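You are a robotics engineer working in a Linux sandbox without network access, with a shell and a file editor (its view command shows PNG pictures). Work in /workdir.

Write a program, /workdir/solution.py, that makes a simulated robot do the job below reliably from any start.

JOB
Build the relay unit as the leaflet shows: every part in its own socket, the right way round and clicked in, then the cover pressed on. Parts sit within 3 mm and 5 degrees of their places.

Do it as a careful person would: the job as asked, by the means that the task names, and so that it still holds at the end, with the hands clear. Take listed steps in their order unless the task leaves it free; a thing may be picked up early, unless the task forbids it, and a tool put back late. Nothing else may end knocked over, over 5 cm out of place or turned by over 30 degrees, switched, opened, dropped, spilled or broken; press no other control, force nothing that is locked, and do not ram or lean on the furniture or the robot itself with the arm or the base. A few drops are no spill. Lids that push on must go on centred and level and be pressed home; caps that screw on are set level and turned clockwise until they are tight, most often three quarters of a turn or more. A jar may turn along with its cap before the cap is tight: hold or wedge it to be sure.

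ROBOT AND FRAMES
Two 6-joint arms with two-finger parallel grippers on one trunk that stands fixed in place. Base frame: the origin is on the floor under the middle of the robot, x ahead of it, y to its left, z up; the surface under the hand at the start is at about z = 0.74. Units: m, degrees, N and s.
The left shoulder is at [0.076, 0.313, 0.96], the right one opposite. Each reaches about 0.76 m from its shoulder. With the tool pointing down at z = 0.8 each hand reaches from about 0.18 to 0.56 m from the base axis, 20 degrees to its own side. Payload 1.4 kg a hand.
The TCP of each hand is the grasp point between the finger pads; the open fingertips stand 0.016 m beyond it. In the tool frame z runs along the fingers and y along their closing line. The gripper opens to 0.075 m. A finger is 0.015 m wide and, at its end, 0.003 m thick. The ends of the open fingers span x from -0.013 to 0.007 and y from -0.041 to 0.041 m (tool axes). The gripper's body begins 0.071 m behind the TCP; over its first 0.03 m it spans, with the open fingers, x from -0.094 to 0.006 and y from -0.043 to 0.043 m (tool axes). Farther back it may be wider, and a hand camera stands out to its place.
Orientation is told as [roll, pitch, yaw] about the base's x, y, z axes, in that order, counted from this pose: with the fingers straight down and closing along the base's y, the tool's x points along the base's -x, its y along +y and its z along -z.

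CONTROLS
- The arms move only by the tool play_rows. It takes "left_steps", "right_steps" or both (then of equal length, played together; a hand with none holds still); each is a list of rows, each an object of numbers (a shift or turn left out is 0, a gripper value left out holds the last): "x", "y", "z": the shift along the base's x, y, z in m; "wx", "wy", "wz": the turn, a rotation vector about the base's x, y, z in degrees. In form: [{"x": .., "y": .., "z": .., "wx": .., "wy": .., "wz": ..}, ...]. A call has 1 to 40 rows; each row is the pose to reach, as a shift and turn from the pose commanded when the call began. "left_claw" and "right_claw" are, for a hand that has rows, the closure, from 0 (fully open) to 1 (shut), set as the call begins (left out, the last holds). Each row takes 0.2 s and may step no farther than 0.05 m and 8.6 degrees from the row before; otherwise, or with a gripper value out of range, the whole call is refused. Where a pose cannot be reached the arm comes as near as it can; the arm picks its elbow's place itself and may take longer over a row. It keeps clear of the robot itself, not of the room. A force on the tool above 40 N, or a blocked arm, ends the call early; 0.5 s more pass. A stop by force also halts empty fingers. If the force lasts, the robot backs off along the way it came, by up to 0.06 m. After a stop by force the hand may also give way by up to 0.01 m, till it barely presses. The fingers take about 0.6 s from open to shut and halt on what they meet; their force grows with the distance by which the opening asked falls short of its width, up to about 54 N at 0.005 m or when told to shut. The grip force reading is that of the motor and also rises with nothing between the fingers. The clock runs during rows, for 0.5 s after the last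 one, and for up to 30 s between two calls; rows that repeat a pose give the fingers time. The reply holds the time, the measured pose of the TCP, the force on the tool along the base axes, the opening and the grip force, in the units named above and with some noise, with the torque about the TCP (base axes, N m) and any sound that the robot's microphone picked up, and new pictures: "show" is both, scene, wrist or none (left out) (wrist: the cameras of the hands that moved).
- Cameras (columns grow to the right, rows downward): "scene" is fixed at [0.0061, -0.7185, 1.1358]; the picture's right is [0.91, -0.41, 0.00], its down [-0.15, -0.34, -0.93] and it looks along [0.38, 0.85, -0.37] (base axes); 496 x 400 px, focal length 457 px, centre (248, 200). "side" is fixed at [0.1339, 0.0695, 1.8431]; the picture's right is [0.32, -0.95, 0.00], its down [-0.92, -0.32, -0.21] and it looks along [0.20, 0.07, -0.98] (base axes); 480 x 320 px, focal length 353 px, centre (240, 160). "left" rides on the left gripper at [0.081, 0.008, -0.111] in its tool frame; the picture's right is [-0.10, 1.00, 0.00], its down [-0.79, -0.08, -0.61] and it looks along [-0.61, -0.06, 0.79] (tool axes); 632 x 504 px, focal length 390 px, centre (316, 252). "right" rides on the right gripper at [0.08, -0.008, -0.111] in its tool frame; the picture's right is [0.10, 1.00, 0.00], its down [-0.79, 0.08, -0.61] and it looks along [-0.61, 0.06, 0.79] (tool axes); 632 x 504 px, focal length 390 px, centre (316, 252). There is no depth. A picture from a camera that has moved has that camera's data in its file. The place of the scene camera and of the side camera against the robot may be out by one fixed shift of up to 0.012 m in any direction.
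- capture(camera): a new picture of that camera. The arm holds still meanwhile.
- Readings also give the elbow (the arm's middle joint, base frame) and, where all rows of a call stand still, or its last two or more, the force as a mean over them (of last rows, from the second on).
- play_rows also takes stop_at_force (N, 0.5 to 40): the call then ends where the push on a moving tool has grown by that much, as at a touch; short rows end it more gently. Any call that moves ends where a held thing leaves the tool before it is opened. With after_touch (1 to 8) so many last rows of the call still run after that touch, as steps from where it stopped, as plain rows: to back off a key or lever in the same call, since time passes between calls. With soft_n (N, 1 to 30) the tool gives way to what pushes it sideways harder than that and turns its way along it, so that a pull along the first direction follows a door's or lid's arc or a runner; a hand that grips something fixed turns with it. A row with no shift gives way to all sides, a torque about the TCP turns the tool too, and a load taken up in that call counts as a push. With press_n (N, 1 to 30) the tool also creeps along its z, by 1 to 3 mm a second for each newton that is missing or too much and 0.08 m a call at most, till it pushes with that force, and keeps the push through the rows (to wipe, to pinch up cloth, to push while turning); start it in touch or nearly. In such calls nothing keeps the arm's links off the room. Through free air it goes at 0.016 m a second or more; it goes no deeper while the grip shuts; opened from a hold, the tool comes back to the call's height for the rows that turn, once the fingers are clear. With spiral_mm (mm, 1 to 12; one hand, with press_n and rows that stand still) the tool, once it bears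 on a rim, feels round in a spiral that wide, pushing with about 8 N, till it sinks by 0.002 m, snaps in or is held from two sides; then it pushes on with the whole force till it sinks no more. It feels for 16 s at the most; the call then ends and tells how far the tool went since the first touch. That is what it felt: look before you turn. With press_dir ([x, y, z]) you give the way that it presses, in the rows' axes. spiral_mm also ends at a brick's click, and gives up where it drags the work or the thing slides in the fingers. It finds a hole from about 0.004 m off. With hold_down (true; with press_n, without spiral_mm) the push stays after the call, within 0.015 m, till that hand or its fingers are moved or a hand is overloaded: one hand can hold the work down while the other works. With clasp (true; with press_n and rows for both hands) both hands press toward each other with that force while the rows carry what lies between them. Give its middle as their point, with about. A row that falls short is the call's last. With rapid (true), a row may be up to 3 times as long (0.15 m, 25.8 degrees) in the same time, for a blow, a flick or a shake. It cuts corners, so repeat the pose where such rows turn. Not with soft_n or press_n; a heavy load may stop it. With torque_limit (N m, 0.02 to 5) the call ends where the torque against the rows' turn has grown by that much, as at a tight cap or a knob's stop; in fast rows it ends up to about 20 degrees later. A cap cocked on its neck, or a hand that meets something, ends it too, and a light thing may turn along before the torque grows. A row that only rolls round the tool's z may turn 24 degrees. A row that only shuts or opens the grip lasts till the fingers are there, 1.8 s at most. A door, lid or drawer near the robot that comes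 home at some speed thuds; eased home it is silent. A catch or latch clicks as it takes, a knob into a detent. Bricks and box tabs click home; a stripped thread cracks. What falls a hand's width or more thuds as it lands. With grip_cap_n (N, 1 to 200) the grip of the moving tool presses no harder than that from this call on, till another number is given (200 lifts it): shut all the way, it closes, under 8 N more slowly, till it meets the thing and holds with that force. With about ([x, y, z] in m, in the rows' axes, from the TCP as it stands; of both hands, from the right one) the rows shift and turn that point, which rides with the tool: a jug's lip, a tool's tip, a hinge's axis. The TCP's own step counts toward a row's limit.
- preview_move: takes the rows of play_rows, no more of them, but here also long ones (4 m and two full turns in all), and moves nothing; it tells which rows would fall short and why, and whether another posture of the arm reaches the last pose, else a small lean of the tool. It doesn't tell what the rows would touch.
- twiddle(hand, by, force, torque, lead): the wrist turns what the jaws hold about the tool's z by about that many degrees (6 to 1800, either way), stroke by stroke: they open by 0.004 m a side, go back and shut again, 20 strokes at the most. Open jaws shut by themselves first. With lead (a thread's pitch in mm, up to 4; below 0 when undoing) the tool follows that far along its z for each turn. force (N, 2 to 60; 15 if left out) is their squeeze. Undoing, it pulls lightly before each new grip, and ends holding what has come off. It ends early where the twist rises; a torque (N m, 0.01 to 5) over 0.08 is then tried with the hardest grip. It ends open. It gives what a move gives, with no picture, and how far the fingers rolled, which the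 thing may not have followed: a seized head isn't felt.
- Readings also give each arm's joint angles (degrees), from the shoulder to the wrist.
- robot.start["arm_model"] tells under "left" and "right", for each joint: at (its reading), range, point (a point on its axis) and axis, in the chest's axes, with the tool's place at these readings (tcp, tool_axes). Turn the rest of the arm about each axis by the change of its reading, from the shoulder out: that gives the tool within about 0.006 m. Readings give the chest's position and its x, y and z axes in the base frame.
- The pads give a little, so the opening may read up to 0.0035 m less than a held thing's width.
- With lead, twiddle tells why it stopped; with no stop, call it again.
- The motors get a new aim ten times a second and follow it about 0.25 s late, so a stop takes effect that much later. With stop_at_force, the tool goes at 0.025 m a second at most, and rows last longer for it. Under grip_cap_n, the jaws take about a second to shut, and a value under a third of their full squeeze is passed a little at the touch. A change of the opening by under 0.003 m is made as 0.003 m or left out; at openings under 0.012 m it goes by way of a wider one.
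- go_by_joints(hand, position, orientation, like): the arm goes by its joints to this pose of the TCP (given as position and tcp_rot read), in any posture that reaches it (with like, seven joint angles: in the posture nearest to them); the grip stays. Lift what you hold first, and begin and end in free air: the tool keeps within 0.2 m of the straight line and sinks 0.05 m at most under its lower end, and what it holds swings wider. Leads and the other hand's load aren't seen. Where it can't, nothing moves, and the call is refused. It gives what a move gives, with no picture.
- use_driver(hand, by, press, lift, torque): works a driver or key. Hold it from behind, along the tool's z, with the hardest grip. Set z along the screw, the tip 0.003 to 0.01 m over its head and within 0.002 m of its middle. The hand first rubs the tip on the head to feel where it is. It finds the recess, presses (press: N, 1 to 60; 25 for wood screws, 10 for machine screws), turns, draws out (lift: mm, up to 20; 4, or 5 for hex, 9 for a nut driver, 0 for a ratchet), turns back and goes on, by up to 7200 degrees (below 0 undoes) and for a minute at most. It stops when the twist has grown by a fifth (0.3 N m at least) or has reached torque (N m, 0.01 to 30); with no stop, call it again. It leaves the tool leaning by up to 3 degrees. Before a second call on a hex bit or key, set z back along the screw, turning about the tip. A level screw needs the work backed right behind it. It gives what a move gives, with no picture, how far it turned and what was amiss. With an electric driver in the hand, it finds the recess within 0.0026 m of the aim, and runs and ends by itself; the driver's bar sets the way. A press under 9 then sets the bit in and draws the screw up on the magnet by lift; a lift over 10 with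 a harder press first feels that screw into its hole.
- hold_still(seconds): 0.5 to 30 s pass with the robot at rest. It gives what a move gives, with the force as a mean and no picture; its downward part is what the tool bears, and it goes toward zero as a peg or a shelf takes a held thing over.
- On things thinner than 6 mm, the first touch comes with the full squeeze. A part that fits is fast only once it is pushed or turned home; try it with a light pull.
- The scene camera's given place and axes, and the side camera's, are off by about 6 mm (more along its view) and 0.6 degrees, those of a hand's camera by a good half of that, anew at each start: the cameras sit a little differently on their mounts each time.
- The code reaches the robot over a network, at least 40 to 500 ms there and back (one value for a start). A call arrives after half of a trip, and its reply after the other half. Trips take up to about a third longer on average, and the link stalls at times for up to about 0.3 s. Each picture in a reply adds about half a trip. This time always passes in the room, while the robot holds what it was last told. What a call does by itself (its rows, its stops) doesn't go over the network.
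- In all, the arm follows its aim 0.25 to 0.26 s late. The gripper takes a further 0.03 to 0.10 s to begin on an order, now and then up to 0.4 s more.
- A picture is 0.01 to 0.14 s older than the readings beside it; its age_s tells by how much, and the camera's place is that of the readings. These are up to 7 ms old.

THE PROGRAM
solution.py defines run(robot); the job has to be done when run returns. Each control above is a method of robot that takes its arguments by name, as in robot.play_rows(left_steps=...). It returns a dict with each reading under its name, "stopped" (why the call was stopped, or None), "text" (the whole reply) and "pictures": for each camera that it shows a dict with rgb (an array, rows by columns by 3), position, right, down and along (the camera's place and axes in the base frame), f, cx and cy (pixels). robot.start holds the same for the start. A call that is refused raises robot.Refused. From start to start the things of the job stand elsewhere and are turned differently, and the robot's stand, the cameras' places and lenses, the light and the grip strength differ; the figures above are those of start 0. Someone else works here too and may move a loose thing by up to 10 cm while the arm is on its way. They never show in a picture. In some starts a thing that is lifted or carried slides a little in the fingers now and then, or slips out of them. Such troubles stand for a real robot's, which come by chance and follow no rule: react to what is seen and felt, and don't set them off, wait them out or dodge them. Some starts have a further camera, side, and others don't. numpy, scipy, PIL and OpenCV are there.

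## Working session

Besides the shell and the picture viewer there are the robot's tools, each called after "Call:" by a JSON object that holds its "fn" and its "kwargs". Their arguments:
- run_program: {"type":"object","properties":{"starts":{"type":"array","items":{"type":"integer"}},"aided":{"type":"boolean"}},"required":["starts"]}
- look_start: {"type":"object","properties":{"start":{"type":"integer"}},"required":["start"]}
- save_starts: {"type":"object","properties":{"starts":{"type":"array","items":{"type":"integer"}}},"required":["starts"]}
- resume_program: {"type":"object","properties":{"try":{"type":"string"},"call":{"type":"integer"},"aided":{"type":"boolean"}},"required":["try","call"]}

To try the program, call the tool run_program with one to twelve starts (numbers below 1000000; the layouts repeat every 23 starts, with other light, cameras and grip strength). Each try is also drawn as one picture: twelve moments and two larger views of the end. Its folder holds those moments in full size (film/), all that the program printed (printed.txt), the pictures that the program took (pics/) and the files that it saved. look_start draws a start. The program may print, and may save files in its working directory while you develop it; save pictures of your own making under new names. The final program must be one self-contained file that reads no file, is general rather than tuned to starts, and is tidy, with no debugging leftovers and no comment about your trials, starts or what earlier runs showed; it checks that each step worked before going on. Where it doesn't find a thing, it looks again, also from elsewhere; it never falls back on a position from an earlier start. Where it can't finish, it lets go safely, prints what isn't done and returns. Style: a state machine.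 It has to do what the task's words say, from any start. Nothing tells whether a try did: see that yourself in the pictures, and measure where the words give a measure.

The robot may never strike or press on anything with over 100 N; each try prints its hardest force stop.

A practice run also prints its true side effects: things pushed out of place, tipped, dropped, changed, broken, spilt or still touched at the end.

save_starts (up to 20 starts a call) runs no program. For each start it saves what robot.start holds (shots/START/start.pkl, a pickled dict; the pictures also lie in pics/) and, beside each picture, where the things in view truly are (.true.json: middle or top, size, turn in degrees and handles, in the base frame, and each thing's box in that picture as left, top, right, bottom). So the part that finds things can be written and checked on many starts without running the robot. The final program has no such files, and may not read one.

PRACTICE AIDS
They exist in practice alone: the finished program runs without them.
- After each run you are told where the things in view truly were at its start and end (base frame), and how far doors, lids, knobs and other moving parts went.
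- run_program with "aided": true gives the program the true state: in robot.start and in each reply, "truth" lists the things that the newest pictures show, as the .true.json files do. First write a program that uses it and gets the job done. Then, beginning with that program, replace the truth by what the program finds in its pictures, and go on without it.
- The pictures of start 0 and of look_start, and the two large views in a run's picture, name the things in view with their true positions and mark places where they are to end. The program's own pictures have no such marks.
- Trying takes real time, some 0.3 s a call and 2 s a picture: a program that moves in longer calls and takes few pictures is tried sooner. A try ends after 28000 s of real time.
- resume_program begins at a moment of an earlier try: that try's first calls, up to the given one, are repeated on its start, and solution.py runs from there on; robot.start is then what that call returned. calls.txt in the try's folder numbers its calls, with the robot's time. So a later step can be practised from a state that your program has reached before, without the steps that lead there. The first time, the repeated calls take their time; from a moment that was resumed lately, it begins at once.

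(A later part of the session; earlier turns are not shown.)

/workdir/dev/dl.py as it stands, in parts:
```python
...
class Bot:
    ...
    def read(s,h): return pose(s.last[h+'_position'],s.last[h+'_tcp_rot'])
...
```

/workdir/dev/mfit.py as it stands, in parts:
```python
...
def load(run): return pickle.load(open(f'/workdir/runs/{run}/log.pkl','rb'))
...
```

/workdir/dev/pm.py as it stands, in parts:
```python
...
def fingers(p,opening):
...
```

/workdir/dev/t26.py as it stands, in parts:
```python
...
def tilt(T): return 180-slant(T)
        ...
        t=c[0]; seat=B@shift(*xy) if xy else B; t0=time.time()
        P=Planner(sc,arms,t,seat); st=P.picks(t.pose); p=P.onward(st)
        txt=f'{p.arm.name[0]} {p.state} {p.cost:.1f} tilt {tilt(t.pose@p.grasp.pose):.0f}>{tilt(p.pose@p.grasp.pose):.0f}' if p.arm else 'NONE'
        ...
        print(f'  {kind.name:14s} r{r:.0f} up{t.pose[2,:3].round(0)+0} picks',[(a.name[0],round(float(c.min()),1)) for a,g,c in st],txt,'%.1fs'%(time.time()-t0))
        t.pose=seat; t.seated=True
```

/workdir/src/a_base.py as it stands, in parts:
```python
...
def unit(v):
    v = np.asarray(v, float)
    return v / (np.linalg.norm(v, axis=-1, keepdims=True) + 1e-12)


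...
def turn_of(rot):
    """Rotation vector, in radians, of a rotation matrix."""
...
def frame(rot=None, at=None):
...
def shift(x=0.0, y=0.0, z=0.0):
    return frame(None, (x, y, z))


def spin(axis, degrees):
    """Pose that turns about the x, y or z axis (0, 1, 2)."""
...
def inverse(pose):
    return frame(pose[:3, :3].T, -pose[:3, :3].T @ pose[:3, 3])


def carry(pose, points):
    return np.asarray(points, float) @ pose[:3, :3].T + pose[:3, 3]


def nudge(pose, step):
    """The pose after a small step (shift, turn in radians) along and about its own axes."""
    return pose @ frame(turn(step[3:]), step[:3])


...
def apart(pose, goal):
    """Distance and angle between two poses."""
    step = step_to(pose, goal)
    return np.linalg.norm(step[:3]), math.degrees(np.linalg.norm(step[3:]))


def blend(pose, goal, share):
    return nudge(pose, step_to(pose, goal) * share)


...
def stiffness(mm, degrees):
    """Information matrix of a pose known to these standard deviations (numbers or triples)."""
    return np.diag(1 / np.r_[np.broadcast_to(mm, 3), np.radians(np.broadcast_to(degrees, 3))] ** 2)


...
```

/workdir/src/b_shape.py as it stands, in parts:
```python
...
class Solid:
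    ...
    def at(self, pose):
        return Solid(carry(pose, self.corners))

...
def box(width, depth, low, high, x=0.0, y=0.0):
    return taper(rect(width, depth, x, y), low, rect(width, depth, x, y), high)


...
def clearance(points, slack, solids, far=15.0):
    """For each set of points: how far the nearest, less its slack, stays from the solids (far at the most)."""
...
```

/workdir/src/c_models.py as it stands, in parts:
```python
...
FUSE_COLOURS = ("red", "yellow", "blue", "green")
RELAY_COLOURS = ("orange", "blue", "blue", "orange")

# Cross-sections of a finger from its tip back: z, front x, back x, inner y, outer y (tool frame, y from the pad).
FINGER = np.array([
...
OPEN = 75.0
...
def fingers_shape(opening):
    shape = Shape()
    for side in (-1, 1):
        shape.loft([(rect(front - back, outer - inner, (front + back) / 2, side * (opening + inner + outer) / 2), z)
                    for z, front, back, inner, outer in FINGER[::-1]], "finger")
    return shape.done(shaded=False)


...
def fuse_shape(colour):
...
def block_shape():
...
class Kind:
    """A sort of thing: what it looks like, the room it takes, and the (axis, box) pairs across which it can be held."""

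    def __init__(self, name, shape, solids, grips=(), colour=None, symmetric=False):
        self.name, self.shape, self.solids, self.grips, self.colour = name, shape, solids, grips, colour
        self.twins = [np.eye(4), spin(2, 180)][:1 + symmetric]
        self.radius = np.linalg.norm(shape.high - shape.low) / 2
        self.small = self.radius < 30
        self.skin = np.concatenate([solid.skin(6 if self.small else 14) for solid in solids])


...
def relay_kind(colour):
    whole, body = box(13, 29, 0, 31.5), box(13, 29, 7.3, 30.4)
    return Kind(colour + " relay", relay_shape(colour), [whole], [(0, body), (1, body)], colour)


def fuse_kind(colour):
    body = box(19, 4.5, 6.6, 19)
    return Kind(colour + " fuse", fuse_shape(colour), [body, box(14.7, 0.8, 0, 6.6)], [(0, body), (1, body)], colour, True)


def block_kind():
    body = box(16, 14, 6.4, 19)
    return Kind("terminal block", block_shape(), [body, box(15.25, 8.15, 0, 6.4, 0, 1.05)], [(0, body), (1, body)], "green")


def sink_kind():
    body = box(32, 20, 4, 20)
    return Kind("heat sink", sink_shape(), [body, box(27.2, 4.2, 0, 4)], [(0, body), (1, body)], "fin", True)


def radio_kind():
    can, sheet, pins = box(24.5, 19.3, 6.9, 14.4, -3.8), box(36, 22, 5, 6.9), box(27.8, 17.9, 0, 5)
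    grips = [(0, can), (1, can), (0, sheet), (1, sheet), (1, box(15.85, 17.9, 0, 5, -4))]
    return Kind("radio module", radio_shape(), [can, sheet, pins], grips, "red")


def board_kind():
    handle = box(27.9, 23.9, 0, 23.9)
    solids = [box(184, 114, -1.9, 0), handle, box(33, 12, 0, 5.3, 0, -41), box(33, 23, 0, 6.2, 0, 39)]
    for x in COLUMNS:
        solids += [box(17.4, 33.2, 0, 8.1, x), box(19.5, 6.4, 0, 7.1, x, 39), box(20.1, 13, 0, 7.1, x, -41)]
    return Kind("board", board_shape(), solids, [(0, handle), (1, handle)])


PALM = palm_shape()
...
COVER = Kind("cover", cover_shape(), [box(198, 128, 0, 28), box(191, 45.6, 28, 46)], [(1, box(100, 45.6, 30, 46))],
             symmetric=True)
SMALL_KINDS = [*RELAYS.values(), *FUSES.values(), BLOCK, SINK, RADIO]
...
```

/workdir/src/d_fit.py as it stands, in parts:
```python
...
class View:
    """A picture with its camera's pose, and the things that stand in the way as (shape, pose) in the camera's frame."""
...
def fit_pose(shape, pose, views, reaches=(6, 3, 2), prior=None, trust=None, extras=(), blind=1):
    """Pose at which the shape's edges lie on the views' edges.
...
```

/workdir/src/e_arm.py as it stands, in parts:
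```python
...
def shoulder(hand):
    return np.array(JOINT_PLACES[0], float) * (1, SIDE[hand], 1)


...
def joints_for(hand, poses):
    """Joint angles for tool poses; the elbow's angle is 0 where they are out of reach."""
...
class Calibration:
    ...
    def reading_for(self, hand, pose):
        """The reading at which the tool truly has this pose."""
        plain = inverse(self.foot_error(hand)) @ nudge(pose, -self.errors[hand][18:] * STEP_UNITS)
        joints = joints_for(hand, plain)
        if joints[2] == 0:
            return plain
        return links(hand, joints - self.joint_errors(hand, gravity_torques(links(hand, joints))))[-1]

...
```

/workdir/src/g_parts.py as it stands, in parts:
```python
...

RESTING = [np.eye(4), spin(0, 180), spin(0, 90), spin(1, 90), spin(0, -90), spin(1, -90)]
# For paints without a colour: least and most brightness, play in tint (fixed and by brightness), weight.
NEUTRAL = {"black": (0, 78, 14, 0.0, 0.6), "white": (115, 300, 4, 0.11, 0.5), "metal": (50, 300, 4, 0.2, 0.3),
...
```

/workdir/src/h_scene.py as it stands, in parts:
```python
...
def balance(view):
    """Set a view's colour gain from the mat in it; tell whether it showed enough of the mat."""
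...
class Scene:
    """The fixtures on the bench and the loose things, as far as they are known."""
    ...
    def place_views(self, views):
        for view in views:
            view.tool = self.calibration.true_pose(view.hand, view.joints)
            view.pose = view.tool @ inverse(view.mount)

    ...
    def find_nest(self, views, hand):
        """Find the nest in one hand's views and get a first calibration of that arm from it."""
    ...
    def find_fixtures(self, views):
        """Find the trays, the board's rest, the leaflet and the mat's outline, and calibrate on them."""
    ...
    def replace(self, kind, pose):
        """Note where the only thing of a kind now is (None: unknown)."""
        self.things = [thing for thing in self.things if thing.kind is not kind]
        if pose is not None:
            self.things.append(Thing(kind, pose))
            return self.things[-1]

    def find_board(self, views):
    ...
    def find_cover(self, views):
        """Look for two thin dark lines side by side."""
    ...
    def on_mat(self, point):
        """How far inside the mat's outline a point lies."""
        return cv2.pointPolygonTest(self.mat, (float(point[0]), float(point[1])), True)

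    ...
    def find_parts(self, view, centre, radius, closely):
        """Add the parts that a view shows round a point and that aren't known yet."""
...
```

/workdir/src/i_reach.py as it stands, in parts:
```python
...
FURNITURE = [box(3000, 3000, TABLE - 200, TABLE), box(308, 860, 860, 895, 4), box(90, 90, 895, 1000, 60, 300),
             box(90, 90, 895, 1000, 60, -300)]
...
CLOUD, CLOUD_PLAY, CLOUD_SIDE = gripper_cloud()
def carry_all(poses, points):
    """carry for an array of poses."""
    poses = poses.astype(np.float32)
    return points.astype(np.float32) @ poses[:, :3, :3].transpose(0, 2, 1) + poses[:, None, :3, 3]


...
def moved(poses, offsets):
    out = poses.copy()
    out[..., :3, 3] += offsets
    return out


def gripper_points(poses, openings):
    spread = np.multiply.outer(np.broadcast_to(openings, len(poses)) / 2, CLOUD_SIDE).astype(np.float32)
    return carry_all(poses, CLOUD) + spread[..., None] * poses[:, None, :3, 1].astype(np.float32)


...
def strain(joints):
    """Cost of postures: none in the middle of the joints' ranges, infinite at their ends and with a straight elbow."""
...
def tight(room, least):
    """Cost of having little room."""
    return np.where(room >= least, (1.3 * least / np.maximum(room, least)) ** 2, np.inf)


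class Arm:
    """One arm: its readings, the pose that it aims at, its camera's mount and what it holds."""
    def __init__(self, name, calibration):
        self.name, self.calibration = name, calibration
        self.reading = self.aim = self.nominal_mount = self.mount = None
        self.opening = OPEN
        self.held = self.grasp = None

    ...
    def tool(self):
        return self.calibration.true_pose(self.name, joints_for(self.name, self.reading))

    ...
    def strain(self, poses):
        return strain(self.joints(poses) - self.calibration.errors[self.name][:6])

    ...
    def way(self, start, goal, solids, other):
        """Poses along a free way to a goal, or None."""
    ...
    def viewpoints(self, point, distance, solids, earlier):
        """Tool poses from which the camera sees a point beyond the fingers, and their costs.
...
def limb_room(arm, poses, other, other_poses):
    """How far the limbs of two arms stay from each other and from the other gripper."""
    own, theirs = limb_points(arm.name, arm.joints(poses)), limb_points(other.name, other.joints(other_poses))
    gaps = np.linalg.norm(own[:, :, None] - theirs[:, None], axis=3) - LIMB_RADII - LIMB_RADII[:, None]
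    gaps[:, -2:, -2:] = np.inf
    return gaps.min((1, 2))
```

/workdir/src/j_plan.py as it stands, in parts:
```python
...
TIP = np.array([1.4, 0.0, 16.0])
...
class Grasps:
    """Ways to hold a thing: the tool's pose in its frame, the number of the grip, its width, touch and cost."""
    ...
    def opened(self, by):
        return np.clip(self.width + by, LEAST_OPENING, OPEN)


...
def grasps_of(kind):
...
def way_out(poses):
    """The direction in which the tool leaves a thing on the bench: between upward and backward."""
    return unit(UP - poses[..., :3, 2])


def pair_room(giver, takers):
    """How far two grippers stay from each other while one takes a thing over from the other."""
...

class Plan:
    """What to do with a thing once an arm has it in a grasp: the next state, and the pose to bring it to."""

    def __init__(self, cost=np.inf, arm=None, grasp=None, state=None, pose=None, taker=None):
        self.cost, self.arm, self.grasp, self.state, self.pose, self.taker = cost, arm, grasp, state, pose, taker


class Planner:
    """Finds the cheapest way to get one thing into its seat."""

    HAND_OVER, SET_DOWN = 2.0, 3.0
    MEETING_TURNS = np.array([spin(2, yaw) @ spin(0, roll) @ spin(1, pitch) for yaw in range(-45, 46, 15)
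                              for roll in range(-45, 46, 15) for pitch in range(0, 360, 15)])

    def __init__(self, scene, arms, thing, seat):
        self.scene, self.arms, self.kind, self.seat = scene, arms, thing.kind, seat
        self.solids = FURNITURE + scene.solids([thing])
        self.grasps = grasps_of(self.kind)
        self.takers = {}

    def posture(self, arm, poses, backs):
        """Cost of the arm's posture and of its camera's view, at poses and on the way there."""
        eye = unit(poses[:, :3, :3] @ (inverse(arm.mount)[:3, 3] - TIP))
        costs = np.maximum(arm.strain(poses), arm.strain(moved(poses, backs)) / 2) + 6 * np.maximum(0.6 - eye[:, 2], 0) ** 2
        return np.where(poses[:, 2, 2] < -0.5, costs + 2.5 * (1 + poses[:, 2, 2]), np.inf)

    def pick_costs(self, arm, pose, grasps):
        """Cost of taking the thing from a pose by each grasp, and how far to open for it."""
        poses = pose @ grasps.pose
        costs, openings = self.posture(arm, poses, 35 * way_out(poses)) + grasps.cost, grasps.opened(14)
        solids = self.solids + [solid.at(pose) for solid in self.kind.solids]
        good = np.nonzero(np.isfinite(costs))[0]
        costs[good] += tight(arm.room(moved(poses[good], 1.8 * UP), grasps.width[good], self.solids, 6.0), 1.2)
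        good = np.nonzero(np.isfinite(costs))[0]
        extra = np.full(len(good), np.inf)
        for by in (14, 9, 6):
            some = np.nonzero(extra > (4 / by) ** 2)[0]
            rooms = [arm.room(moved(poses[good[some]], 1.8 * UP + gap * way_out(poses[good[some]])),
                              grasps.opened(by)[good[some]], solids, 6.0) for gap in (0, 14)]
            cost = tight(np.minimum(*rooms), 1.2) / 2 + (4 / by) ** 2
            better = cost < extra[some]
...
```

```bash
cd /workdir && python - <<'EOF'
import re
p='src/c_models.py'; s=open(p).read()
s=s.replace('''    """A sort of thing: what it looks like, the room it takes, and the (axis, box) pairs across which it can be held."""

    def __init__(self, name, shape, solids, grips=(), colour=None, symmetric=False):
        self.name, self.shape, self.solids, self.grips, self.colour = name, shape, solids, grips, colour
''','''    """A sort of thing: what it looks like and the room it takes.

    grips are the (axis, box) pairs across which it can be held, stands the numbers in RESTING of the ways in which it
    can be set down, and depth is how far it goes into its seat.
    """

    def __init__(self, name, shape, solids, grips=(), colour=None, stands=(0,), depth=0.0, symmetric=False):
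        self.name, self.shape, self.solids, self.grips, self.colour = name, shape, solids, grips, colour
        self.stands, self.depth = stands, depth
''')
s=s.replace('[(0, body), (1, body)], colour)','[(0, body), (1, body)], colour, (0, 2, 3, 4, 5), 8.1)')
s=s.replace('''    return Kind(colour + " fuse", fuse_shape(colour), [body, box(14.7, 0.8, 0, 6.6)], [(0, body), (1, body)], colour, True)''','''    return Kind(colour + " fuse", fuse_shape(colour), [body, box(14.7, 0.8, 0, 6.6)], [(0, body), (1, body)], colour,
                (2, 4), 7.1, True)''')
s=s.replace('''    return Kind("terminal block", block_shape(), [body, box(15.25, 8.15, 0, 6.4, 0, 1.05)], [(0, body), (1, body)], "green")''','''    return Kind("terminal block", block_shape(), [body, box(15.25, 8.15, 0, 6.4, 0, 1.05)], [(0, body), (1, body)], "green",
                range(6), 7.05)''')
s=s.replace('"fin", True)','"fin", range(1, 6), 5.3, True)')
s=s.replace('grips, "red")','grips, "red", (0, 1), 6.2)')
s=s.replace('[(0, handle), (1, handle)])','[(0, handle), (1, handle)], depth=9.0)')
s=s.replace('             symmetric=True)','             depth=8.0, symmetric=True)')
s=s.replace('RELAY_COLOURS = ("orange", "blue", "blue", "orange")\n','RELAY_COLOURS = ("orange", "blue", "blue", "orange")\nRESTING = [np.eye(4), spin(0, 180), spin(0, 90), spin(1, 90), spin(0, -90), spin(1, -90)]\n')
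open(p,'w').write(s)
p='src/g_parts.py'; s=open(p).read()
s=s.replace('RESTING = [np.eye(4), spin(0, 180), spin(0, 90), spin(1, 90), spin(0, -90), spin(1, -90)]\n','')
open(p,'w').write(s)

p='src/j_plan.py'; s=open(p).read()
a=s.index('class Plan:')
s=s[:a]+'''class Plan:
    """An arm's grasp of a thing, the state that follows, the pose to bring the thing to, and the other arm's grasp."""

    def __init__(self, cost=np.inf, arm=None, grasp=None, state=None, pose=None, taker=None):
        self.cost, self.arm, self.grasp, self.state, self.pose, self.taker = cost, arm, grasp, state, pose, taker


class Planner:
    """Finds the cheapest way to get one thing into its seat."""

    HAND_OVER, SET_DOWN = 1.5, 2.5
    MEETING_TURNS = np.array([spin(2, yaw) @ spin(0, roll) @ spin(1, pitch) for yaw in range(-45, 46, 15)
                              for roll in range(-45, 46, 15) for pitch in range(0, 360, 15)])

    def __init__(self, scene, arms, thing, seat):
        self.scene, self.arms, self.thing, self.kind, self.seat = scene, arms, thing, thing.kind, seat
        self.solids = FURNITURE + scene.solids([thing])
        self.grasps = grasps_of(self.kind)
        self.known = {}

    def remember(self, key, make):
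        if key not in self.known:
            self.known[key] = make()
        return self.known[key]

    def posture(self, arm, poses, backs):
        """Cost of the arm's posture and of its camera's view, at poses and on the way there."""
        eye = unit(poses[:, :3, :3] @ (inverse(arm.mount)[:3, 3] - TIP))
        costs = np.maximum(arm.strain(poses), arm.strain(moved(poses, backs)) / 2) + 6 * np.maximum(0.6 - eye[:, 2], 0) ** 2
        return np.where(poses[:, 2, 2] < -0.5, costs + 2.5 * (1 + poses[:, 2, 2]), np.inf)

    def pick_costs(self, arm, pose, grasps):
        """Cost of taking the thing from a pose, or of setting it down there, by each grasp, and how far to open."""
        poses = pose @ grasps.pose
        costs, openings = self.posture(arm, poses, 35 * way_out(poses)) + grasps.cost, grasps.opened(14)
        solids = self.solids + [solid.at(pose) for solid in self.kind.solids]
        good = np.nonzero(np.isfinite(costs))[0]
        costs[good] += tight(arm.room(moved(poses[good], 2.2 * UP), grasps.width[good], self.solids, 6.0), 1.2) / 2
        good = np.nonzero(np.isfinite(costs))[0]
        extra = np.full(len(good), np.inf)
        for by in (14, 9, 6):
            some = np.nonzero(extra > (4 / by) ** 2)[0]
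            rooms = [arm.room(moved(poses[good[some]], 2.2 * UP + gap * way_out(poses[good[some]])),
                              grasps.opened(by)[good[some]], solids, 6.0) for gap in (0, 14)]
            cost = tight(np.minimum(*rooms), 1.2) / 2 + (4 / by) ** 2
            better = cost < extra[some]
            extra[some[better]], openings[good[some[better]]] = cost[better], grasps.opened(by)[good[some[better]]]
        costs[good] += extra
        return costs, openings

    def place_costs(self, arm, grasps):
        """Cost of putting the thing into its seat by each grasp, and the seat's twin that has this cost."""
        table = []
        for twin in self.kind.twins:
            poses = self.seat @ twin @ grasps.pose
            lever = np.linalg.norm(grasps.touch[:, :2], axis=1) / (0.4 * self.kind.radius)
            costs = self.posture(arm, poses, 35 * UP) + grasps.cost + lever ** 2
            for openings, lift in ((grasps.width, 0), (grasps.opened(6), 0), (grasps.opened(6), 14)):
                good = np.nonzero(np.isfinite(costs))[0]
                costs[good] += tight(arm.room(moved(poses[good], lift * UP), openings[good], self.solids, 8.0), 1.2) / 2
            table.append(costs)
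        return np.min(table, 0), np.argmin(table, 0)

    def meeting(self, arm, giver, taker):
        """Cost and pose of the thing at which the other arm can take it over."""
        other = self.arms[OTHER[arm.name]]
        across = unit(SIDE[arm.name] * (taker.pose[:3, 2] - giver.pose[:3, 2]))
        square = unit(np.cross(across, giver.pose[:3, 0] + 0.3 * giver.pose[:3, 1]))
        turns = self.MEETING_TURNS @ frame([square, across, np.cross(square, across)]) @ shift(*-self.kind.shape.middle)
        poses = np.concatenate([shift(x, y, TABLE + z) @ turns for x, y, z in (
            (330, 0, 80), (330, 0, 130), (330, 0, 190), (400, 0, 130), (340, 70, 130), (340, -70, 130))])
        costs = (poses[:, 2, 3] - TABLE) / 400
        for hand, grasp, back in ((arm, giver, 0), (other, taker, 0), (arm, giver, 50), (other, taker, 60)):
            good = np.nonzero(np.isfinite(costs))[0]
            costs[good] += hand.strain(poses[good] @ grasp.pose @ shift(z=-back)) / 2
        good = np.argsort(costs)[:min(250, np.isfinite(costs).sum())]
        if len(good) == 0:
            return np.inf, None
        own, theirs = poses[good] @ giver.pose, poses[good] @ taker.pose
        room = np.min([arm.room(own, giver.opened(8), self.solids, 40), other.room(theirs, taker.opened(9), self.solids, 40),
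                       clearance(carry_all(poses[good], self.kind.skin), 0.0, self.solids, 40),
                       limb_room(arm, own, other, theirs)], 0)
        costs = costs[good] + tight(room, 14) / 2
        return costs.min(), poses[good[costs.argmin()]]

    def takers(self, arm):
        """Grasps by which an arm can insert the thing, and their costs."""
        def make():
            costs = self.place_costs(arm, self.grasps)[0]
            chosen = varied(self.grasps, costs, 300, 3.0)
            return self.grasps[chosen], costs[chosen]

        return self.remember(arm.name, make)

    def hand_over(self, arm, grasp):
        """The cheapest hand-overs from a grasp, as (cost without the meeting, taker) pairs."""
        def make():
            takers, costs = self.takers(self.arms[OTHER[arm.name]])
            costs = costs + self.HAND_OVER + 1.5 * tight(pair_room(grasp, takers), 1.3)
            return [(costs[k], takers[k]) for k in varied(takers, costs, 5, 1e3)]

        return self.remember((arm.name, np.round(grasp.pose, 2).tobytes()), make)

    def onward(self, starts, best):
        """The cheapest plan that inserts or hands over, for (arm, grasps, costs so far) triples, if it beats best."""
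        pairs = []
        for arm, grasps, costs in starts:
            ends, twins = self.place_costs(arm, grasps)
            i = np.argmin(costs + ends)
            if costs[i] + ends[i] < best.cost:
                best = Plan(costs[i] + ends[i], arm, grasps[i], "insert", self.seat @ self.kind.twins[twins[i]])
        for arm, grasps, costs in starts:
            least = self.takers(self.arms[OTHER[arm.name]])[1].min(initial=np.inf) + self.HAND_OVER
            for i in varied(grasps, costs, 120, 3.0):
                if costs[i] + least < min([best.cost] + [pair.cost + 1 for pair in pairs]):
                    pairs += [Plan(costs[i] + cost, arm, grasps[i], "hand over", None, taker)
                              for cost, taker in self.hand_over(arm, grasps[i])]
        for plan in sorted(pairs, key=lambda pair: pair.cost)[:60]:
            if plan.cost + 0.3 < best.cost:
                key = (plan.arm.name, np.round(np.r_[plan.grasp.pose[:3, :3], plan.taker.pose[:3, :3]] * 9).astype(int).tobytes())
                cost, _ = self.remember(key, lambda: self.meeting(plan.arm, plan.grasp, plan.taker))
                plan.cost += cost
                best = min(best, plan, key=lambda one: one.cost)
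        return best

    def picks(self, pose):
        """For each arm that can take the thing from a pose: the arm, its grasps and their costs."""
        def make():
            some = self.grasps[(pose @ self.grasps.pose)[:, 2, 2] < -0.5]
            tips = gripper_points(pose @ some.pose, some.width)[:, CLOUD[:, 2] > 12, 2].min(1)
            rise = np.maximum(carry(pose, self.kind.skin)[:, 2].min() - tips, 0)
            upward = pose[2, :3] - (some.pose[:, :3, 1] @ pose[2, :3])[:, None] * some.pose[:, :3, 1]
            some = Grasps(self.kind, moved(some.pose, rise[:, None] * upward), some.grip)
            return some[some.cost < 5]

        grasps, starts = self.remember(np.round(pose[2, :3] + 2, 4).tobytes(), make), []
        for arm in self.arms.values():
            costs = self.pick_costs(arm, pose, grasps)[0]
            good = np.isfinite(costs)
            if good.any():
                starts.append((arm, grasps[good], costs[good]))
        return starts

    def free_spots(self):
        """Places on the mat, within easy reach of both arms or of one, that have room round them."""
        points = np.array([(x, y, TABLE + 4) for x in range(240, 421, 15) for y in range(-240, 241, 15)
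                           if self.scene.on_mat((x, y)) > 25 + self.kind.radius / 2], float)
        room = clearance(points[:, None], self.kind.radius, self.solids[len(FURNITURE):], 45.0)
        spots = []
        for middle in (0, 110, -110):
            costs = tight(room, 6) + (45 - room) / 25 + (np.hypot(points[:, 0] - 300, points[:, 1] - middle) / 110) ** 2
            if np.isfinite(costs).any() and all(np.linalg.norm(points[costs.argmin()] - spot) > 50 for spot in spots):
                spots.append(points[costs.argmin()])
        return spots

    def set_downs(self, starts, best):
        """The cheapest plan that sets the thing down to be taken anew, if it beats best."""
        options = []
        for spot, stand, yaw in itertools.product(self.free_spots(), self.kind.stands, range(0, 360, 30)):
            pose = spin(2, yaw) @ RESTING[stand] @ shift(*-self.kind.shape.middle)
            pose = shift(spot[0], spot[1], TABLE - carry(pose, self.kind.shape.points)[:, 2].min()) @ pose
            for arm, grasps, costs in starts:
                chosen = varied(grasps, np.where((pose @ grasps.pose)[:, 2, 2] < -0.5, costs, np.inf), 25)
                if len(chosen):
                    totals = costs[chosen] + self.pick_costs(arm, pose, grasps[chosen])[0] / 2 + self.SET_DOWN
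                    options.append(Plan(totals.min(), arm, grasps[chosen[totals.argmin()]], "set down", pose))
        least = min(self.takers(arm)[1].min(initial=np.inf) for arm in self.arms.values()) + 0.5
        for plan in sorted(options, key=lambda option: option.cost)[:60]:
            if plan.cost + least < best.cost:
                rest = self.onward(self.picks(plan.pose), Plan(best.cost - plan.cost))
                if rest.arm:
                    plan.cost += rest.cost
                    best = plan
        return best

    def plan(self, starts):
        best = self.set_downs(starts, self.onward(starts, Plan()))
        if best.state == "hand over":
            best.pose = self.meeting(best.arm, best.grasp, best.taker)[1]
        return best


def varied(grasps, costs, count, cell=6.0):
    """Numbers of the cheapest grasps, the best first, of which no two have the same turn and nearly the same place."""
    order = np.argsort(costs)[:np.isfinite(costs).sum()]
    keys = np.c_[np.round(grasps.pose[order, :3, 1:3].reshape(-1, 6) * 9), np.round(grasps.touch[order] / cell)]
    return order[np.sort(np.unique(keys, axis=0, return_index=True)[1])[:count]]
'''
open(p,'w').write(s)
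p='dev/t26.py'; s=open(p).read()
a=s.index("        P=Planner(sc,arms,t,seat)"); b=s.index("        t.pose=seat")
s=s[:a]+'''        r=min(np.linalg.norm((t.middle-shoulder(h))[:2]) for h in SIDE); up=t.pose[2,:3].round(0)+0; txt=''
        for it in range(3):
            P=Planner(sc,arms,t,seat); st=P.picks(t.pose); p=P.plan(st)
            txt+=f' | {p.arm.name[0]} {p.state[:4]} {p.cost:.1f} t{tilt(t.pose@p.grasp.pose):.0f}>{tilt(p.pose@p.grasp.pose):.0f}' if p.arm else f' NONE picks {len(st)}'
            if p.state!='set down': break
            t.pose=p.pose
        print(f'  {kind.name[-10:]:10s} r{r:.0f} up{"xyz"[np.abs(up).argmax()]}{up.sum():+.0f}',txt,'%.1fs'%(time.time()-t0))
'''+s[b:]
open(p,'w').write(s)
EOF
cd dev; python t26.py 0 1 2
```

```text
blue relay 4416 0.2s; red fuse 1572 0.0s; terminal block 1880 0.0s; heat sink 3700 0.1s; radio module 852 0.1s; board 1541 0.2s; cover 352 0.1s; 356
start 0 [425.9 157. ]
  board      r283 upz+1  | l inse 1.0 t0>0 0.1s
  ange relay r522 upx+1  | l set  8.2 t30>30 | r hand 3.1 t15>46 3.0s
  blue relay r440 upx+1  | l set  6.4 t0>0 | r hand 2.9 t0>36 3.3s
  blue relay r415 upx+1  | l hand 5.1 t1>48 1.2s
  ange relay r659 upx+1  NONE picks 0 0.1s
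  red fuse   r307 upy+1  | r hand 5.7 t0>44 0.6s
  ellow fuse r564 upy+1  NONE picks 0 0.1s
  blue fuse  r443 upy+1  | r hand 8.5 t15>56 0.8s
  green fuse r548 upy+1  | r set  12.1 t30>30 | r hand 5.7 t0>44 1.7s
  inal block r429 upy+1  | r hand 4.5 t0>53 1.4s
  inal block r327 upy+1  | r hand 5.0 t0>53 2.8s
  inal block r293 upy+1  | r hand 6.4 t15>53 2.2s
  inal block r616 upy+1  NONE picks 0 0.1s
  heat sink  r555 upx-1  | l hand 4.6 t19>70 1.5s
  dio module r519 upz+1  | l inse 2.4 t15>15 0.3s
  cover      r278 upz+1  | l inse 3.2 t30>30 0.4s
start 1 [434.6  -6. ]
  board      r300 upz+1  | l inse 1.3 t15>15 0.2s
  ange relay r448 upz+1  | l inse 0.5 t0>0 0.7s
  blue relay r487 upx+1  | l hand 3.2 t0>48 0.8s
  blue relay r443 upz+1  | l inse 0.9 t15>15 0.8s
  ange relay r379 upx+1  | l hand 3.0 t0>48 0.8s
  red fuse   r576 upy+1  | r set  13.2 t30>30 | r hand 6.0 t0>45 2.0s
  ellow fuse r428 upy+1  | r hand 6.2 t0>45 0.8s
  blue fuse  r439 upy+1  NONE picks 0 0.1s
  green fuse r574 upy+1  NONE picks 0 0.1s
  inal block r351 upx-1  | r hand 5.1 t15>60 2.6s
  inal block r511 upy+1  | r hand 6.0 t15>46 0.9s
  inal block r516 upx+1  | r hand 5.6 t15>75 0.9s
  inal block r373 upy+1  | r hand 5.0 t0>48 1.3s
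  heat sink  r540 upy+1  | l hand 3.5 t20>44 0.5s
  dio module r516 upz+1  | l inse 3.9 t15>15 0.3s
  cover      r242 upz+1  | r inse 2.0 t0>0 0.3s
start 2 [438.4 148.5]
  board      r305 upz+1  | l inse 1.1 t1>0 0.1s
  ange relay r517 upx+1  | l set  6.7 t15>15 | r hand 2.9 t0>44 2.7s
  blue relay r471 upx+1  | l set  6.3 t0>0 | r hand 2.9 t0>44 2.4s
  blue relay r611 upx+1  NONE picks 0 0.1s
  ange relay r414 upx+1  | l hand 4.3 t0>31 1.1s
  red fuse   r558 upy+1  | l set  12.8 t30>30 | r hand 5.7 t0>44 0.8s
  ellow fuse r310 upy+1  | r hand 5.7 t0>44 0.3s
  blue fuse  r658 upy+1  NONE picks 0 0.1s
  green fuse r307 upy+1  | l hand 10.0 t30>75 0.4s
  inal block r524 upy+1  | r hand 6.2 t30>46 0.8s
  inal block r491 upy+1  | r hand 5.9 t15>46 0.5s
  inal block r619 upy+1  | l hand 10.0 t30>45 0.5s
  inal block r634 upy+1  NONE picks 0 0.0s
  dio module r496 upz+1  | l inse 2.8 t15>15 0.2s
  cover      r320 upz+1  | l inse 1.8 t1>0 0.3s
```

```bash
cd /workdir && cat > src/k_rig.py <<'EOF'
from j_plan import *

# ----------------------------------------------------------------------------- the robot's controls


class Trouble(Exception):
    """A move or a check did not go as it should."""


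def camera_pose(picture):
    along = unit(picture["along"])
    right = unit(np.cross(picture["down"], along))
    return frame(np.c_[right, np.cross(along, right), along], 1000 * np.array(picture["position"]))


class Rig:
    """Moves the arms to true poses and takes pictures."""

    def __init__(self, robot, scene):
        self.robot, self.scene = robot, scene
        self.arms = {name: Arm(name, scene.calibration) for name in SIDE}
        self.clicks = 0
        self.note(robot.start)
        for arm in self.arms.values():
            arm.aim = arm.reading
            self.find_mount(arm, robot.start["pictures"][arm.name])

    def other(self, arm):
        return self.arms[OTHER[arm.name]]

    def note(self, reply):
        for name, arm in self.arms.items():
            roll, pitch, yaw = reply[name + "_tcp_rot"]
            turned = spin(2, yaw) @ spin(1, pitch) @ spin(0, roll) @ spin(1, 180)
            arm.reading = shift(*1000 * np.array(reply[name + "_position"])) @ turned
            arm.opening = 1000 * reply[name + "_opening"]
            arm.force = np.array(reply[name + "_contact_force"])
            if arm.held:
                arm.held.pose = arm.tool @ inverse(arm.grasp.pose)

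    @staticmethod
    def find_mount(arm, picture):
        """Find where the camera truly sits, from its view of the open fingers."""
        arm.nominal_mount = nominal = inverse(camera_pose(picture)) @ arm.reading
        view = View(picture, np.eye(4))
        view.blockers = [(PALM, nominal)]
        fits = [fit_pose(fingers_shape(OPEN), nominal @ shift(x, y), [view], (14, 7, 3, 2), nominal, stiffness(3, 0.3), blind=0)
                for x, y in itertools.product((-3, 0, 3), repeat=2)]
        arm.mount = max(fits, key=lambda fit: fit.quality).pose

    def look(self, arm):
        picture = self.robot.capture(camera=arm.name)["pictures"][arm.name]
        arm.reading = camera_pose(picture) @ arm.nominal_mount
        view = View(picture, None)
        view.hand, view.mount, view.joints = arm.name, arm.mount, joints_for(arm.name, arm.reading)
        view.blockers = [(fingers_shape(round(2 * arm.opening) / 2), arm.mount), (PALM, arm.mount)]
        self.scene.place_views([view])
        if balance(view):
            arm.gain = view.gain
        view.gain = arm.gain
        return view

    def play(self, arm, aims, **options):
        """Play one row for each pose, given as a reading."""
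        rows = []
        for aim in aims:
            step = np.r_[(aim[:3, 3] - arm.aim[:3, 3]) / 1000, np.degrees(turn_of(aim[:3, :3] @ arm.aim[:3, :3].T))]
            rows.append(dict(zip(("x", "y", "z", "wx", "wy", "wz"), step.tolist())))
        try:
            reply = self.robot.play_rows(**{arm.name + "_steps": rows}, **options)
        except self.robot.Refused as refusal:
            raise Trouble(f"a move was refused: {refusal}") from refusal
        self.note(reply)
        self.clicks += "click" in reply["text"]
        arm.aim = arm.reading if reply["stopped"] or "press_n" in options else aims[-1]
        return reply

    def follow(self, arm, poses, **options):
        """Move through true poses. What the arm falls short by is made up for in its next move."""
        aims = [self.scene.calibration.reading_for(arm.name, pose) for pose in poses]
        aims.append(aims[-1])
        for first in range(0, len(aims), 24):
            stopped = self.play(arm, aims[first:first + 24], **options)["stopped"]
            if stopped:
                raise Trouble(f"the {arm.name} arm was stopped: {stopped}")
        arm.aim = blend(arm.aim, arm.reading, 0.6)

    def line(self, arm, goal, mm=12.0, **options):
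        """Move straight to a pose, by so many mm a row."""
        start = arm.tool
        distance, degrees = apart(start, goal)
        count = math.ceil(max(distance / mm, degrees / 4, 1))
        self.follow(arm, [blend(start, goal, (i + 1) / count) for i in range(count)], **options)

    def set_opening(self, arm, opening):
        self.play(arm, [arm.aim], **{arm.name + "_claw": float(1 - opening / OPEN)})

    def solids(self, arm):
        return FURNITURE + self.scene.solids([arm.held])

    def travel(self, arm, goal):
        """Go to a pose through free air; the other arm makes way if it has nothing in hand."""
        other, solids = self.other(arm), self.solids(arm)
        if not other.held and apart(other.tool, other.home)[0] > 30 and not np.allclose(goal, arm.home):
            self.travel(other, other.home)
        start = arm.tool
        raised = [shift(z=height) @ pose for height in (40, 90) for pose in (start, goal)]
        middle = shift(270, SIDE[arm.name] * 180, TABLE + 200) @ spin(2, SIDE[arm.name] * -30) @ spin(1, 180)
        for stops in ([], raised[:2], raised[2:], [middle], [arm.home], [raised[0], arm.home, raised[1]]):
            poses = [start, *stops, goal]
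            legs = list(itertools.takewhile(bool, (arm.way(a, b, solids, other) for a, b in zip(poses, poses[1:]))))
            if len(legs) > len(stops):
                return self.follow(arm, sum(legs, []))
        raise Trouble(f"the {arm.name} arm found no free way")

    def view_of(self, point, distance, earlier=()):
        """Look at a point with the free hand that sees it best."""
        options = []
        for arm in self.arms.values():
            if not arm.held:
                poses, costs = arm.viewpoints(point, distance, self.solids(arm), earlier)
                options += [(costs[i], arm.name, poses[i]) for i in np.argsort(costs)[:3] if np.isfinite(costs[i])]
        for _, name, pose in sorted(options, key=lambda option: option[0]):
            self.travel(self.arms[name], pose)
            return self.look(self.arms[name])
        raise Trouble("no hand can see the spot")
EOF
python - <<'EOF'
p='/workdir/src/i_reach.py'; s=open(p).read()
s=s.replace("        self.opening = OPEN\n","        self.opening, self.force, self.gain = OPEN, np.zeros(3), np.ones(3)\n")
open(p,'w').write(s)
EOF
cat > dev/ck.py <<'EOF'
"dev: call logging and checkpoints"
import sys; sys.path.insert(0,'/workdir/src')
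import pickle,io,os,time,glob,numpy as np
import c_models as M, b_shape as B
KINDS={k.name:k for k in [M.NEST,M.LEFT_TRAY,M.RIGHT_TRAY,M.REST,M.LEAFLET,M.BOARD,M.COVER]+M.SMALL_KINDS}
class Spy:
    def __init__(s,robot): s.r=robot; s.start=robot.start; s.Refused=robot.Refused; s.n=0; s.log=[]; s.tag=''; s.last=robot.start; s.spent=0
    def __getattr__(s,name):
        def call(**kw):
            t=time.time(); r=getattr(s.r,name)(**kw); s.n+=1; s.spent+=time.time()-t
            d={k:v for k,v in r.items() if k!='pictures'}; d.update(n=s.n,call=name,kw={k:(v[-1],len(v)) if k.endswith('steps') else v for k,v in kw.items()},tag=s.tag); s.log.append(d)
            if name!='capture': s.last=r
            return r
        return call
    def extra(s,r=None):
        return [l for l in (r or s.last)['text'].split('\n') if l and not l.startswith(('clock','left_','right_','chest','left joints','right joints'))]
class P(pickle.Pickler):
    def persistent_id(s,o):
        if isinstance(o,M.Kind): return ('kind',o.name)
        if isinstance(o,Spy): return ('spy',)
        if isinstance(o,B.Shape):
            if o is M.PALM: return ('palm',)
            for k in KINDS.values():
                if k.shape is o: return ('shape',k.name)
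class U(pickle.Unpickler):
    def persistent_load(s,i): return {'kind':lambda:KINDS[i[1]],'spy':lambda:s.spy,'palm':lambda:M.PALM,'shape':lambda:KINDS[i[1]].shape}[i[0]]()
def dump(o,f):
    os.makedirs(os.path.dirname(f) or '.',exist_ok=True)
    with open(f,'wb') as h: P(h).dump(o)
def undump(f,spy=None):
    u=U(open(f,'rb')); u.spy=spy; return u.load()
EOF
cat > solution.py <<'EOF'
import sys; sys.path.insert(0,'/workdir/src'); sys.path.insert(0,'/workdir/dev')
from k_rig import *
import ck,time
np.set_printoptions(precision=1,suppress=True,linewidth=170)
SURVEY=[(25,260,220,0),(-5,260,220,0),(-45,260,220,0),(-30,420,190,8),(-5,420,190,8),(15,420,190,8),(10,260,220,0)]
def run(robot):
    spy=ck.Spy(robot); sc=Scene(); rig=Rig(spy,sc); views=[]; t0=time.time()
    for name in('right','left'):
        arm=rig.arms[name]; rig.set_opening(arm,0)
        for az,r,z,tilt in SURVEY:
            pose=shift(*shoulder(name)[:2],TABLE+z)@spin(2,az*SIDE[name])@shift(r)@spin(1,180-tilt)
            rig.travel(arm,pose); views.append(rig.look(arm))
    print('moved',time.time()-t0,spy.n,spy.spent,spy.last['clock'])
    print(sc.find_nest(views,'left'),sc.find_nest(views,'right')); sc.find_fixtures(views); sc.find_board(views); sc.find_cover(views)
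    for radius in(250,450):
        for v in sorted(views,key=lambda v:v.pose[2,3]): sc.find_parts(v,v.pose[:3,3],radius,False)
    print(time.time()-t0,spy.n,[(t.kind.name,t.middle.round()) for t in sc.things])
    ck.dump((rig,views),f'ck/{spy.n}.pkl')
EOF
```

```text
(no output)
```

Call:
{"fn": "run_program", "kwargs": {"starts": [1], "aided": true}}

```text
start 1: the program ran to its end; ended at 35 s after 32 calls; force stops 0; side effects: none; picture: runs/010_start1/film.png
truly, at the start (base frame, m): relay board middle [0.343, 0.224, 0.769], turned -97.0 degrees; orange relay middle [0.404, 0.448, 0.746], turned 36.0 degrees; red fuse middle [0.582, -0.049, 0.742], turned -61.0 degrees; terminal block middle [0.577, -0.273, 0.748], turned -138.0 degrees; blue relay middle [0.498, 0.286, 0.763], turned -94.0 degrees; yellow fuse middle [0.489, -0.355, 0.75], turned -113.0 degrees; terminal block middle [0.433, -0.249, 0.755], turned -74.0 degrees; blue relay middle [0.536, 0.236, 0.754], turned 93.0 degrees; blue fuse middle [0.476, -0.154, 0.747], turned 52.0 degrees; terminal block middle [0.329, -0.071, 0.748], turned 83.0 degrees; orange relay middle [0.501, 0.334, 0.763], turned -94.0 degrees; green fuse middle [0.572, 0.055, 0.742], turned -80.0 degrees; terminal block middle [0.573, -0.317, 0.747], turned -44.0 degrees; radio module middle [0.57, 0.32, 0.756], turned 79.0 degrees; heat sink middle [0.57, 0.156, 0.75], turned 109.0 degrees; clear cover middle [0.304, -0.269, 0.763], turned -115.0 degrees
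truly, at the end (base frame, m): relay board middle [0.343, 0.224, 0.769], turned -97.0 degrees; orange relay middle [0.404, 0.448, 0.746], turned 36.0 degrees; red fuse middle [0.582, -0.049, 0.742], turned -61.0 degrees; terminal block middle [0.577, -0.273, 0.748], turned -138.0 degrees; blue relay middle [0.498, 0.286, 0.763], turned -94.0 degrees; yellow fuse middle [0.489, -0.355, 0.75], turned -113.0 degrees; terminal block middle [0.433, -0.249, 0.755], turned -74.0 degrees; blue relay middle [0.536, 0.236, 0.754], turned 93.0 degrees; blue fuse middle [0.476, -0.154, 0.747], turned 52.0 degrees; terminal block middle [0.329, -0.071, 0.748], turned 83.0 degrees; orange relay middle [0.501, 0.334, 0.763], turned -94.0 degrees; green fuse middle [0.572, 0.055, 0.742], turned -80.0 degrees; terminal block middle [0.573, -0.317, 0.747], turned -44.0 degrees; radio module middle [0.57, 0.32, 0.756], turned 79.0 degrees; heat sink middle [0.57, 0.156, 0.75], turned 109.0 degrees; clear cover middle [0.304, -0.269, 0.763], turned -115.0 degrees
moved 16.365782499313354 32 16.170637845993042 34.4
True True
36.01090741157532 32 [('board', array([350., 218., 769.])), ('cover', array([ 300., -275.,  781.])), ('blue relay', array([542., 226., 757.])), ('blue relay', array([505., 277., 768.])), ('orange relay', array([510., 325., 769.])), ('radio module', array([579., 309., 756.])), ('terminal block', array([331., -78., 746.])), ('green fuse', array([576.,  45., 742.])), ('heat sink', array([579., 146., 748.])), ('yellow fuse', array([ 484., -363.,  752.])), ('terminal block', array([ 577., -283.,  745.])), ('terminal block', array([ 571., -327.,  745.])), ('blue fuse', array([ 475., -163.,  749.])), ('red fuse', array([584., -60., 742.])), ('orange relay', array([415., 440.,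 749.])), ('terminal block', array([ 431., -255.,  755.]))]
```

```bash
cd /workdir && cat runs/010_start1/calls.txt | tail -3; cat > solution.py <<'EOF'
import sys; sys.path.insert(0,'/workdir/src'); sys.path.insert(0,'/workdir/dev')
from k_rig import *
import ck,time
np.set_printoptions(precision=1,suppress=True,linewidth=170)
def run(robot):
    spy=ck.Spy(robot); rig,views=ck.undump('/workdir/runs/010_start1/ck/32.pkl',spy); sc=rig.scene; arm=rig.arms['left']
    for w in(75,40,20,13,0):
        rig.set_opening(arm,w); print(w,arm.opening,end='; ')
    print()
    def show(tag,r=None): print(tag,'z %.1f'%(carry(arm.tool,fingers_shape(0).points)[:,2].min()-TABLE),arm.tool[:2,3],'aim-read',arm.aim[:3,3]-arm.reading[:3,3],'F',arm.force,spy.extra(r) if r else '')
    for tilt in(0,35):
        T=shift(300,40,TABLE)@spin(2,-45)@spin(1,180-tilt); T=shift(z=TABLE-carry(T,fingers_shape(0).points)[:,2].min())@T
        rig.travel(arm,shift(z=30)@T); rig.line(arm,shift(z=6)@T); show('above')
        for i in range(6):
            rig.play(arm,[shift(z=-2.5)@arm.aim]*2); show('step')
        rig.play(arm,[shift(z=20)@arm.aim]*2); rig.line(arm,shift(z=6)@T); show('above')
        r=rig.play(arm,[shift(z=-3*i)@arm.aim for i in range(1,6)],stop_at_force=3); show('stop',r)
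        r=rig.play(arm,[shift(z=10)@arm.aim]*2); show('up10')
        rig.line(arm,shift(z=4)@T); show('above')
        r=rig.play(arm,[arm.aim]*5,press_n=3,press_dir=[0,0,-1]); show('press3',r)
        r=rig.play(arm,[arm.aim]*10,press_n=20,press_dir=[0,0,-1]); show('press20',r)
        r=rig.play(arm,[arm.aim]*2); show('same')
        r=rig.play(arm,[shift(z=10)@arm.aim]*2); show('up10')
        rig.line(arm,shift(z=30)@T)
EOF
```

```text
30 32.5 s capture
31 34.4 s play_rows
32 34.5 s capture
```

Call:
{"fn": "resume_program", "kwargs": {"try": "010_start1", "call": 32}}

```text
start 1: the program ran to its end; ended at 84 s after 41 calls; force stops 0; side effects: none; picture: runs/011_start1/film.png
truly, at the start (base frame, m): relay board middle [0.343, 0.224, 0.769], turned -97.0 degrees; orange relay middle [0.404, 0.448, 0.746], turned 36.0 degrees; red fuse middle [0.582, -0.049, 0.742], turned -61.0 degrees; terminal block middle [0.577, -0.273, 0.748], turned -138.0 degrees; blue relay middle [0.498, 0.286, 0.763], turned -94.0 degrees; yellow fuse middle [0.489, -0.355, 0.75], turned -113.0 degrees; terminal block middle [0.433, -0.249, 0.755], turned -74.0 degrees; blue relay middle [0.536, 0.236, 0.754], turned 93.0 degrees; blue fuse middle [0.476, -0.154, 0.747], turned 52.0 degrees; terminal block middle [0.329, -0.071, 0.748], turned 83.0 degrees; orange relay middle [0.501, 0.334, 0.763], turned -94.0 degrees; green fuse middle [0.572, 0.055, 0.742], turned -80.0 degrees; terminal block middle [0.573, -0.317, 0.747], turned -44.0 degrees; radio module middle [0.57, 0.32, 0.756], turned 79.0 degrees; heat sink middle [0.57, 0.156, 0.75], turned 109.0 degrees; clear cover middle [0.304, -0.269, 0.763], turned -115.0 degrees
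truly, at the end (base frame, m): relay board middle [0.343, 0.224, 0.769], turned -97.0 degrees; orange relay middle [0.404, 0.448, 0.746], turned 36.0 degrees; red fuse middle [0.582, -0.049, 0.742], turned -61.0 degrees; terminal block middle [0.577, -0.273, 0.748], turned -138.0 degrees; blue relay middle [0.498, 0.286, 0.763], turned -94.0 degrees; yellow fuse middle [0.489, -0.355, 0.75], turned -113.0 degrees; terminal block middle [0.433, -0.249, 0.755], turned -74.0 degrees; blue relay middle [0.536, 0.236, 0.754], turned 93.0 degrees; blue fuse middle [0.476, -0.154, 0.747], turned 52.0 degrees; terminal block middle [0.329, -0.071, 0.748], turned 83.0 degrees; orange relay middle [0.501, 0.334, 0.763], turned -94.0 degrees; green fuse middle [0.572, 0.055, 0.742], turned -80.0 degrees; terminal block middle [0.573, -0.317, 0.747], turned -44.0 degrees; radio module middle [0.57, 0.32, 0.756], turned 79.0 degrees; heat sink middle [0.57, 0.156, 0.75], turned 109.0 degrees; clear cover middle [0.304, -0.269, 0.763], turned -115.0 degrees
75 75.0; 40 40.0; 20 19.900000000000002; 13 12.9; 0 0.0; 
above z 8.1 [299.5  38.7] aim-read [ 0.2  0.5 -0.9] F [-1.2 -0.2  0. ] 
step z 5.3 [300.2  39.3] aim-read [-0.5 -0.1 -0.6] F [-0.3 -0.3  0.5] 
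step z 1.0 [300.4  39. ] aim-read [-0.7  0.2  1.2] F [ 1.5 -2.4 -0.3] 
step z 0.5 [300.2  38.9] aim-read [-0.5  0.3 -0.8] F [ 0.  -1.   0.2] 
step z 0.5 [300.3  38.9] aim-read [-0.6  0.3 -3.3] F [-0.2 -1.   3.3] 
step z 0.4 [300.3  39. ] aim-read [-0.6  0.2 -5.7] F [ 0.4 -0.9  3.9] 
step z 0.3 [300.3  38.9] aim-read [-0.6  0.3 -8.1] F [ 0.1 -0.6  5.5] 
above z 6.5 [301.8  39.6] aim-read [-0.7  0.1 -0.2] F [-0.1 -0.9  0.6] 
stop z 5.9 [300.9  40.7] aim-read [0. 0. 0.] F [ 0.9 -1.4 -1. ] ["stopped in row 1 (left hand): the force on the tool changed by as much as was asked; the commanded pose now lies on the row's line, as far along as the tool got"]
up10 z 14.5 [300.6  41.9] aim-read [ 0.2 -1.3  1.4] F [-0.5 -0.3  0.1] 
above z 7.2 [301.   40.2] aim-read [-0.4 -0.1 -1.3] F [-0.9  0.1  1.3] 
press3 z 0.4 [302.1  39.4] aim-read [0. 0. 0.] F [-0.5 -0.2  2.8] []
press20 z -0.5 [301.7  39.4] aim-read [0. 0. 0.] F [-2.1  2.5 19.3] []
same z -0.5 [301.7  39.4] aim-read [0. 0. 0.] F [-2.3  3.5 19.1] 
up10 z -0.1 [301.5  39.2] aim-read [0.2 0.2 9.6] F [-0.5  0.6 13.9] 
above z 0.4 [300.3  41. ] aim-read [-0.1 -0.4  2.2] F [-0.2  1.2  1.9] 
step z 0.3 [300.2  41. ] aim-read [ 0.  -0.4 -0.2] F [-0.6  2.3  4.6] 
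step z 0.2 [300.4  41.1] aim-read [-0.2 -0.5 -2.6] F [-3.3  3.2  9.1] 
step z 0.1 [300.2  40.9] aim-read [ 0.  -0.3 -5. ] F [-2.6  3.5 10.7] 
step z 0.0 [300.2  41. ] aim-read [ 0.  -0.4 -7.4] F [-4.9  6.  16.5] 
step z -0.2 [300.5  41.4] aim-read [-0.3 -0.8 -9.6] F [-6.6  7.6 19.9] 
step z -0.3 [300.4  41.3] aim-read [ -0.2  -0.7 -12. ] F [-7.6  8.1 23.1] 
above z 3.3 [299.   41.3] aim-read [ 0.4 -0.5  1.1] F [-0.6  0.5 -0.5] 
stop z 2.2 [298.8  41.5] aim-read [0. 0. 0.] F [1.6 1.2 1.2] ["stopped in row 2 (left hand): the force on the tool changed by as much as was asked; the commanded pose now lies on the row's line, as far along as the tool got"]
up10 z 11.1 [298.2  42.1] aim-read [ 0.5 -0.7  1.2] F [ 0.5  0.8 -0.4] 
above z 7.1 [301.2  38.6] aim-read [-0.5  0.5 -1.2] F [ 0.  -0.6  0.3] 
press3 z 0.1 [301.   38.8] aim-read [0. 0. 0.] F [-2.7  2.8  7.9] []
press20 z -0.3 [301.   38.9] aim-read [0. 0. 0.] F [-7.7  8.1 22.3] []
same z -0.3 [301.   38.9] aim-read [0. 0. 0.] F [-8.5  8.7 21.5] 
up10 z 0.0 [300.8  38.7] aim-read [0.2 0.2 9.6] F [-3.4  4.2  8.4]
```

```bash
cd /workdir && cat > solution.py <<'EOF'
import sys; sys.path.insert(0,'/workdir/src'); sys.path.insert(0,'/workdir/dev')
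from k_rig import *
import ck,time,pickle
np.set_printoptions(precision=1,suppress=True,linewidth=170)
def run(robot):
    spy=ck.Spy(robot); rig,views=ck.undump('/workdir/runs/010_start1/ck/32.pkl',spy); sc=rig.scene; arm=rig.arms['left']; D=[]; rng=np.random.default_rng(0)
    for b,(tilt,az,roll,x,y) in enumerate(((0,-45,0,300,40),(30,-45,0,320,0),(20,-45,70,300,0))):
        T=shift(x,y,TABLE)@spin(2,az)@spin(1,180-tilt)@spin(2,roll); T=shift(z=TABLE-carry(T,fingers_shape(0).points)[:,2].min())@T
        rig.travel(arm,shift(z=30)@T); rig.line(arm,shift(z=1)@T); A=arm.aim
        for i in range(12):
            goal=nudge(shift(*rng.normal(size=2)*4*(i>1),-rng.uniform(8,20))@A,np.r_[0,0,0,np.radians(rng.normal(size=3)*1.5*(i>1))])
            r=rig.play(arm,[blend(arm.aim,goal,.5)]+[goal]*3)
            D.append((b,arm.aim,arm.reading,arm.force,np.array(r['left_ft_torque']),r['stopped']))
        rig.play(arm,[A,shift(z=20)@A]); rig.line(arm,shift(z=30)@T)
    rig.line(arm,shift(z=2)@T); r=rig.play(arm,[arm.aim]*10,press_n=10,press_dir=[0,0,-1]); print(r['text'])
    pickle.dump(D,open('/workdir/dev/stiff.pkl','wb'))
EOF
```

```text
(no output)
```

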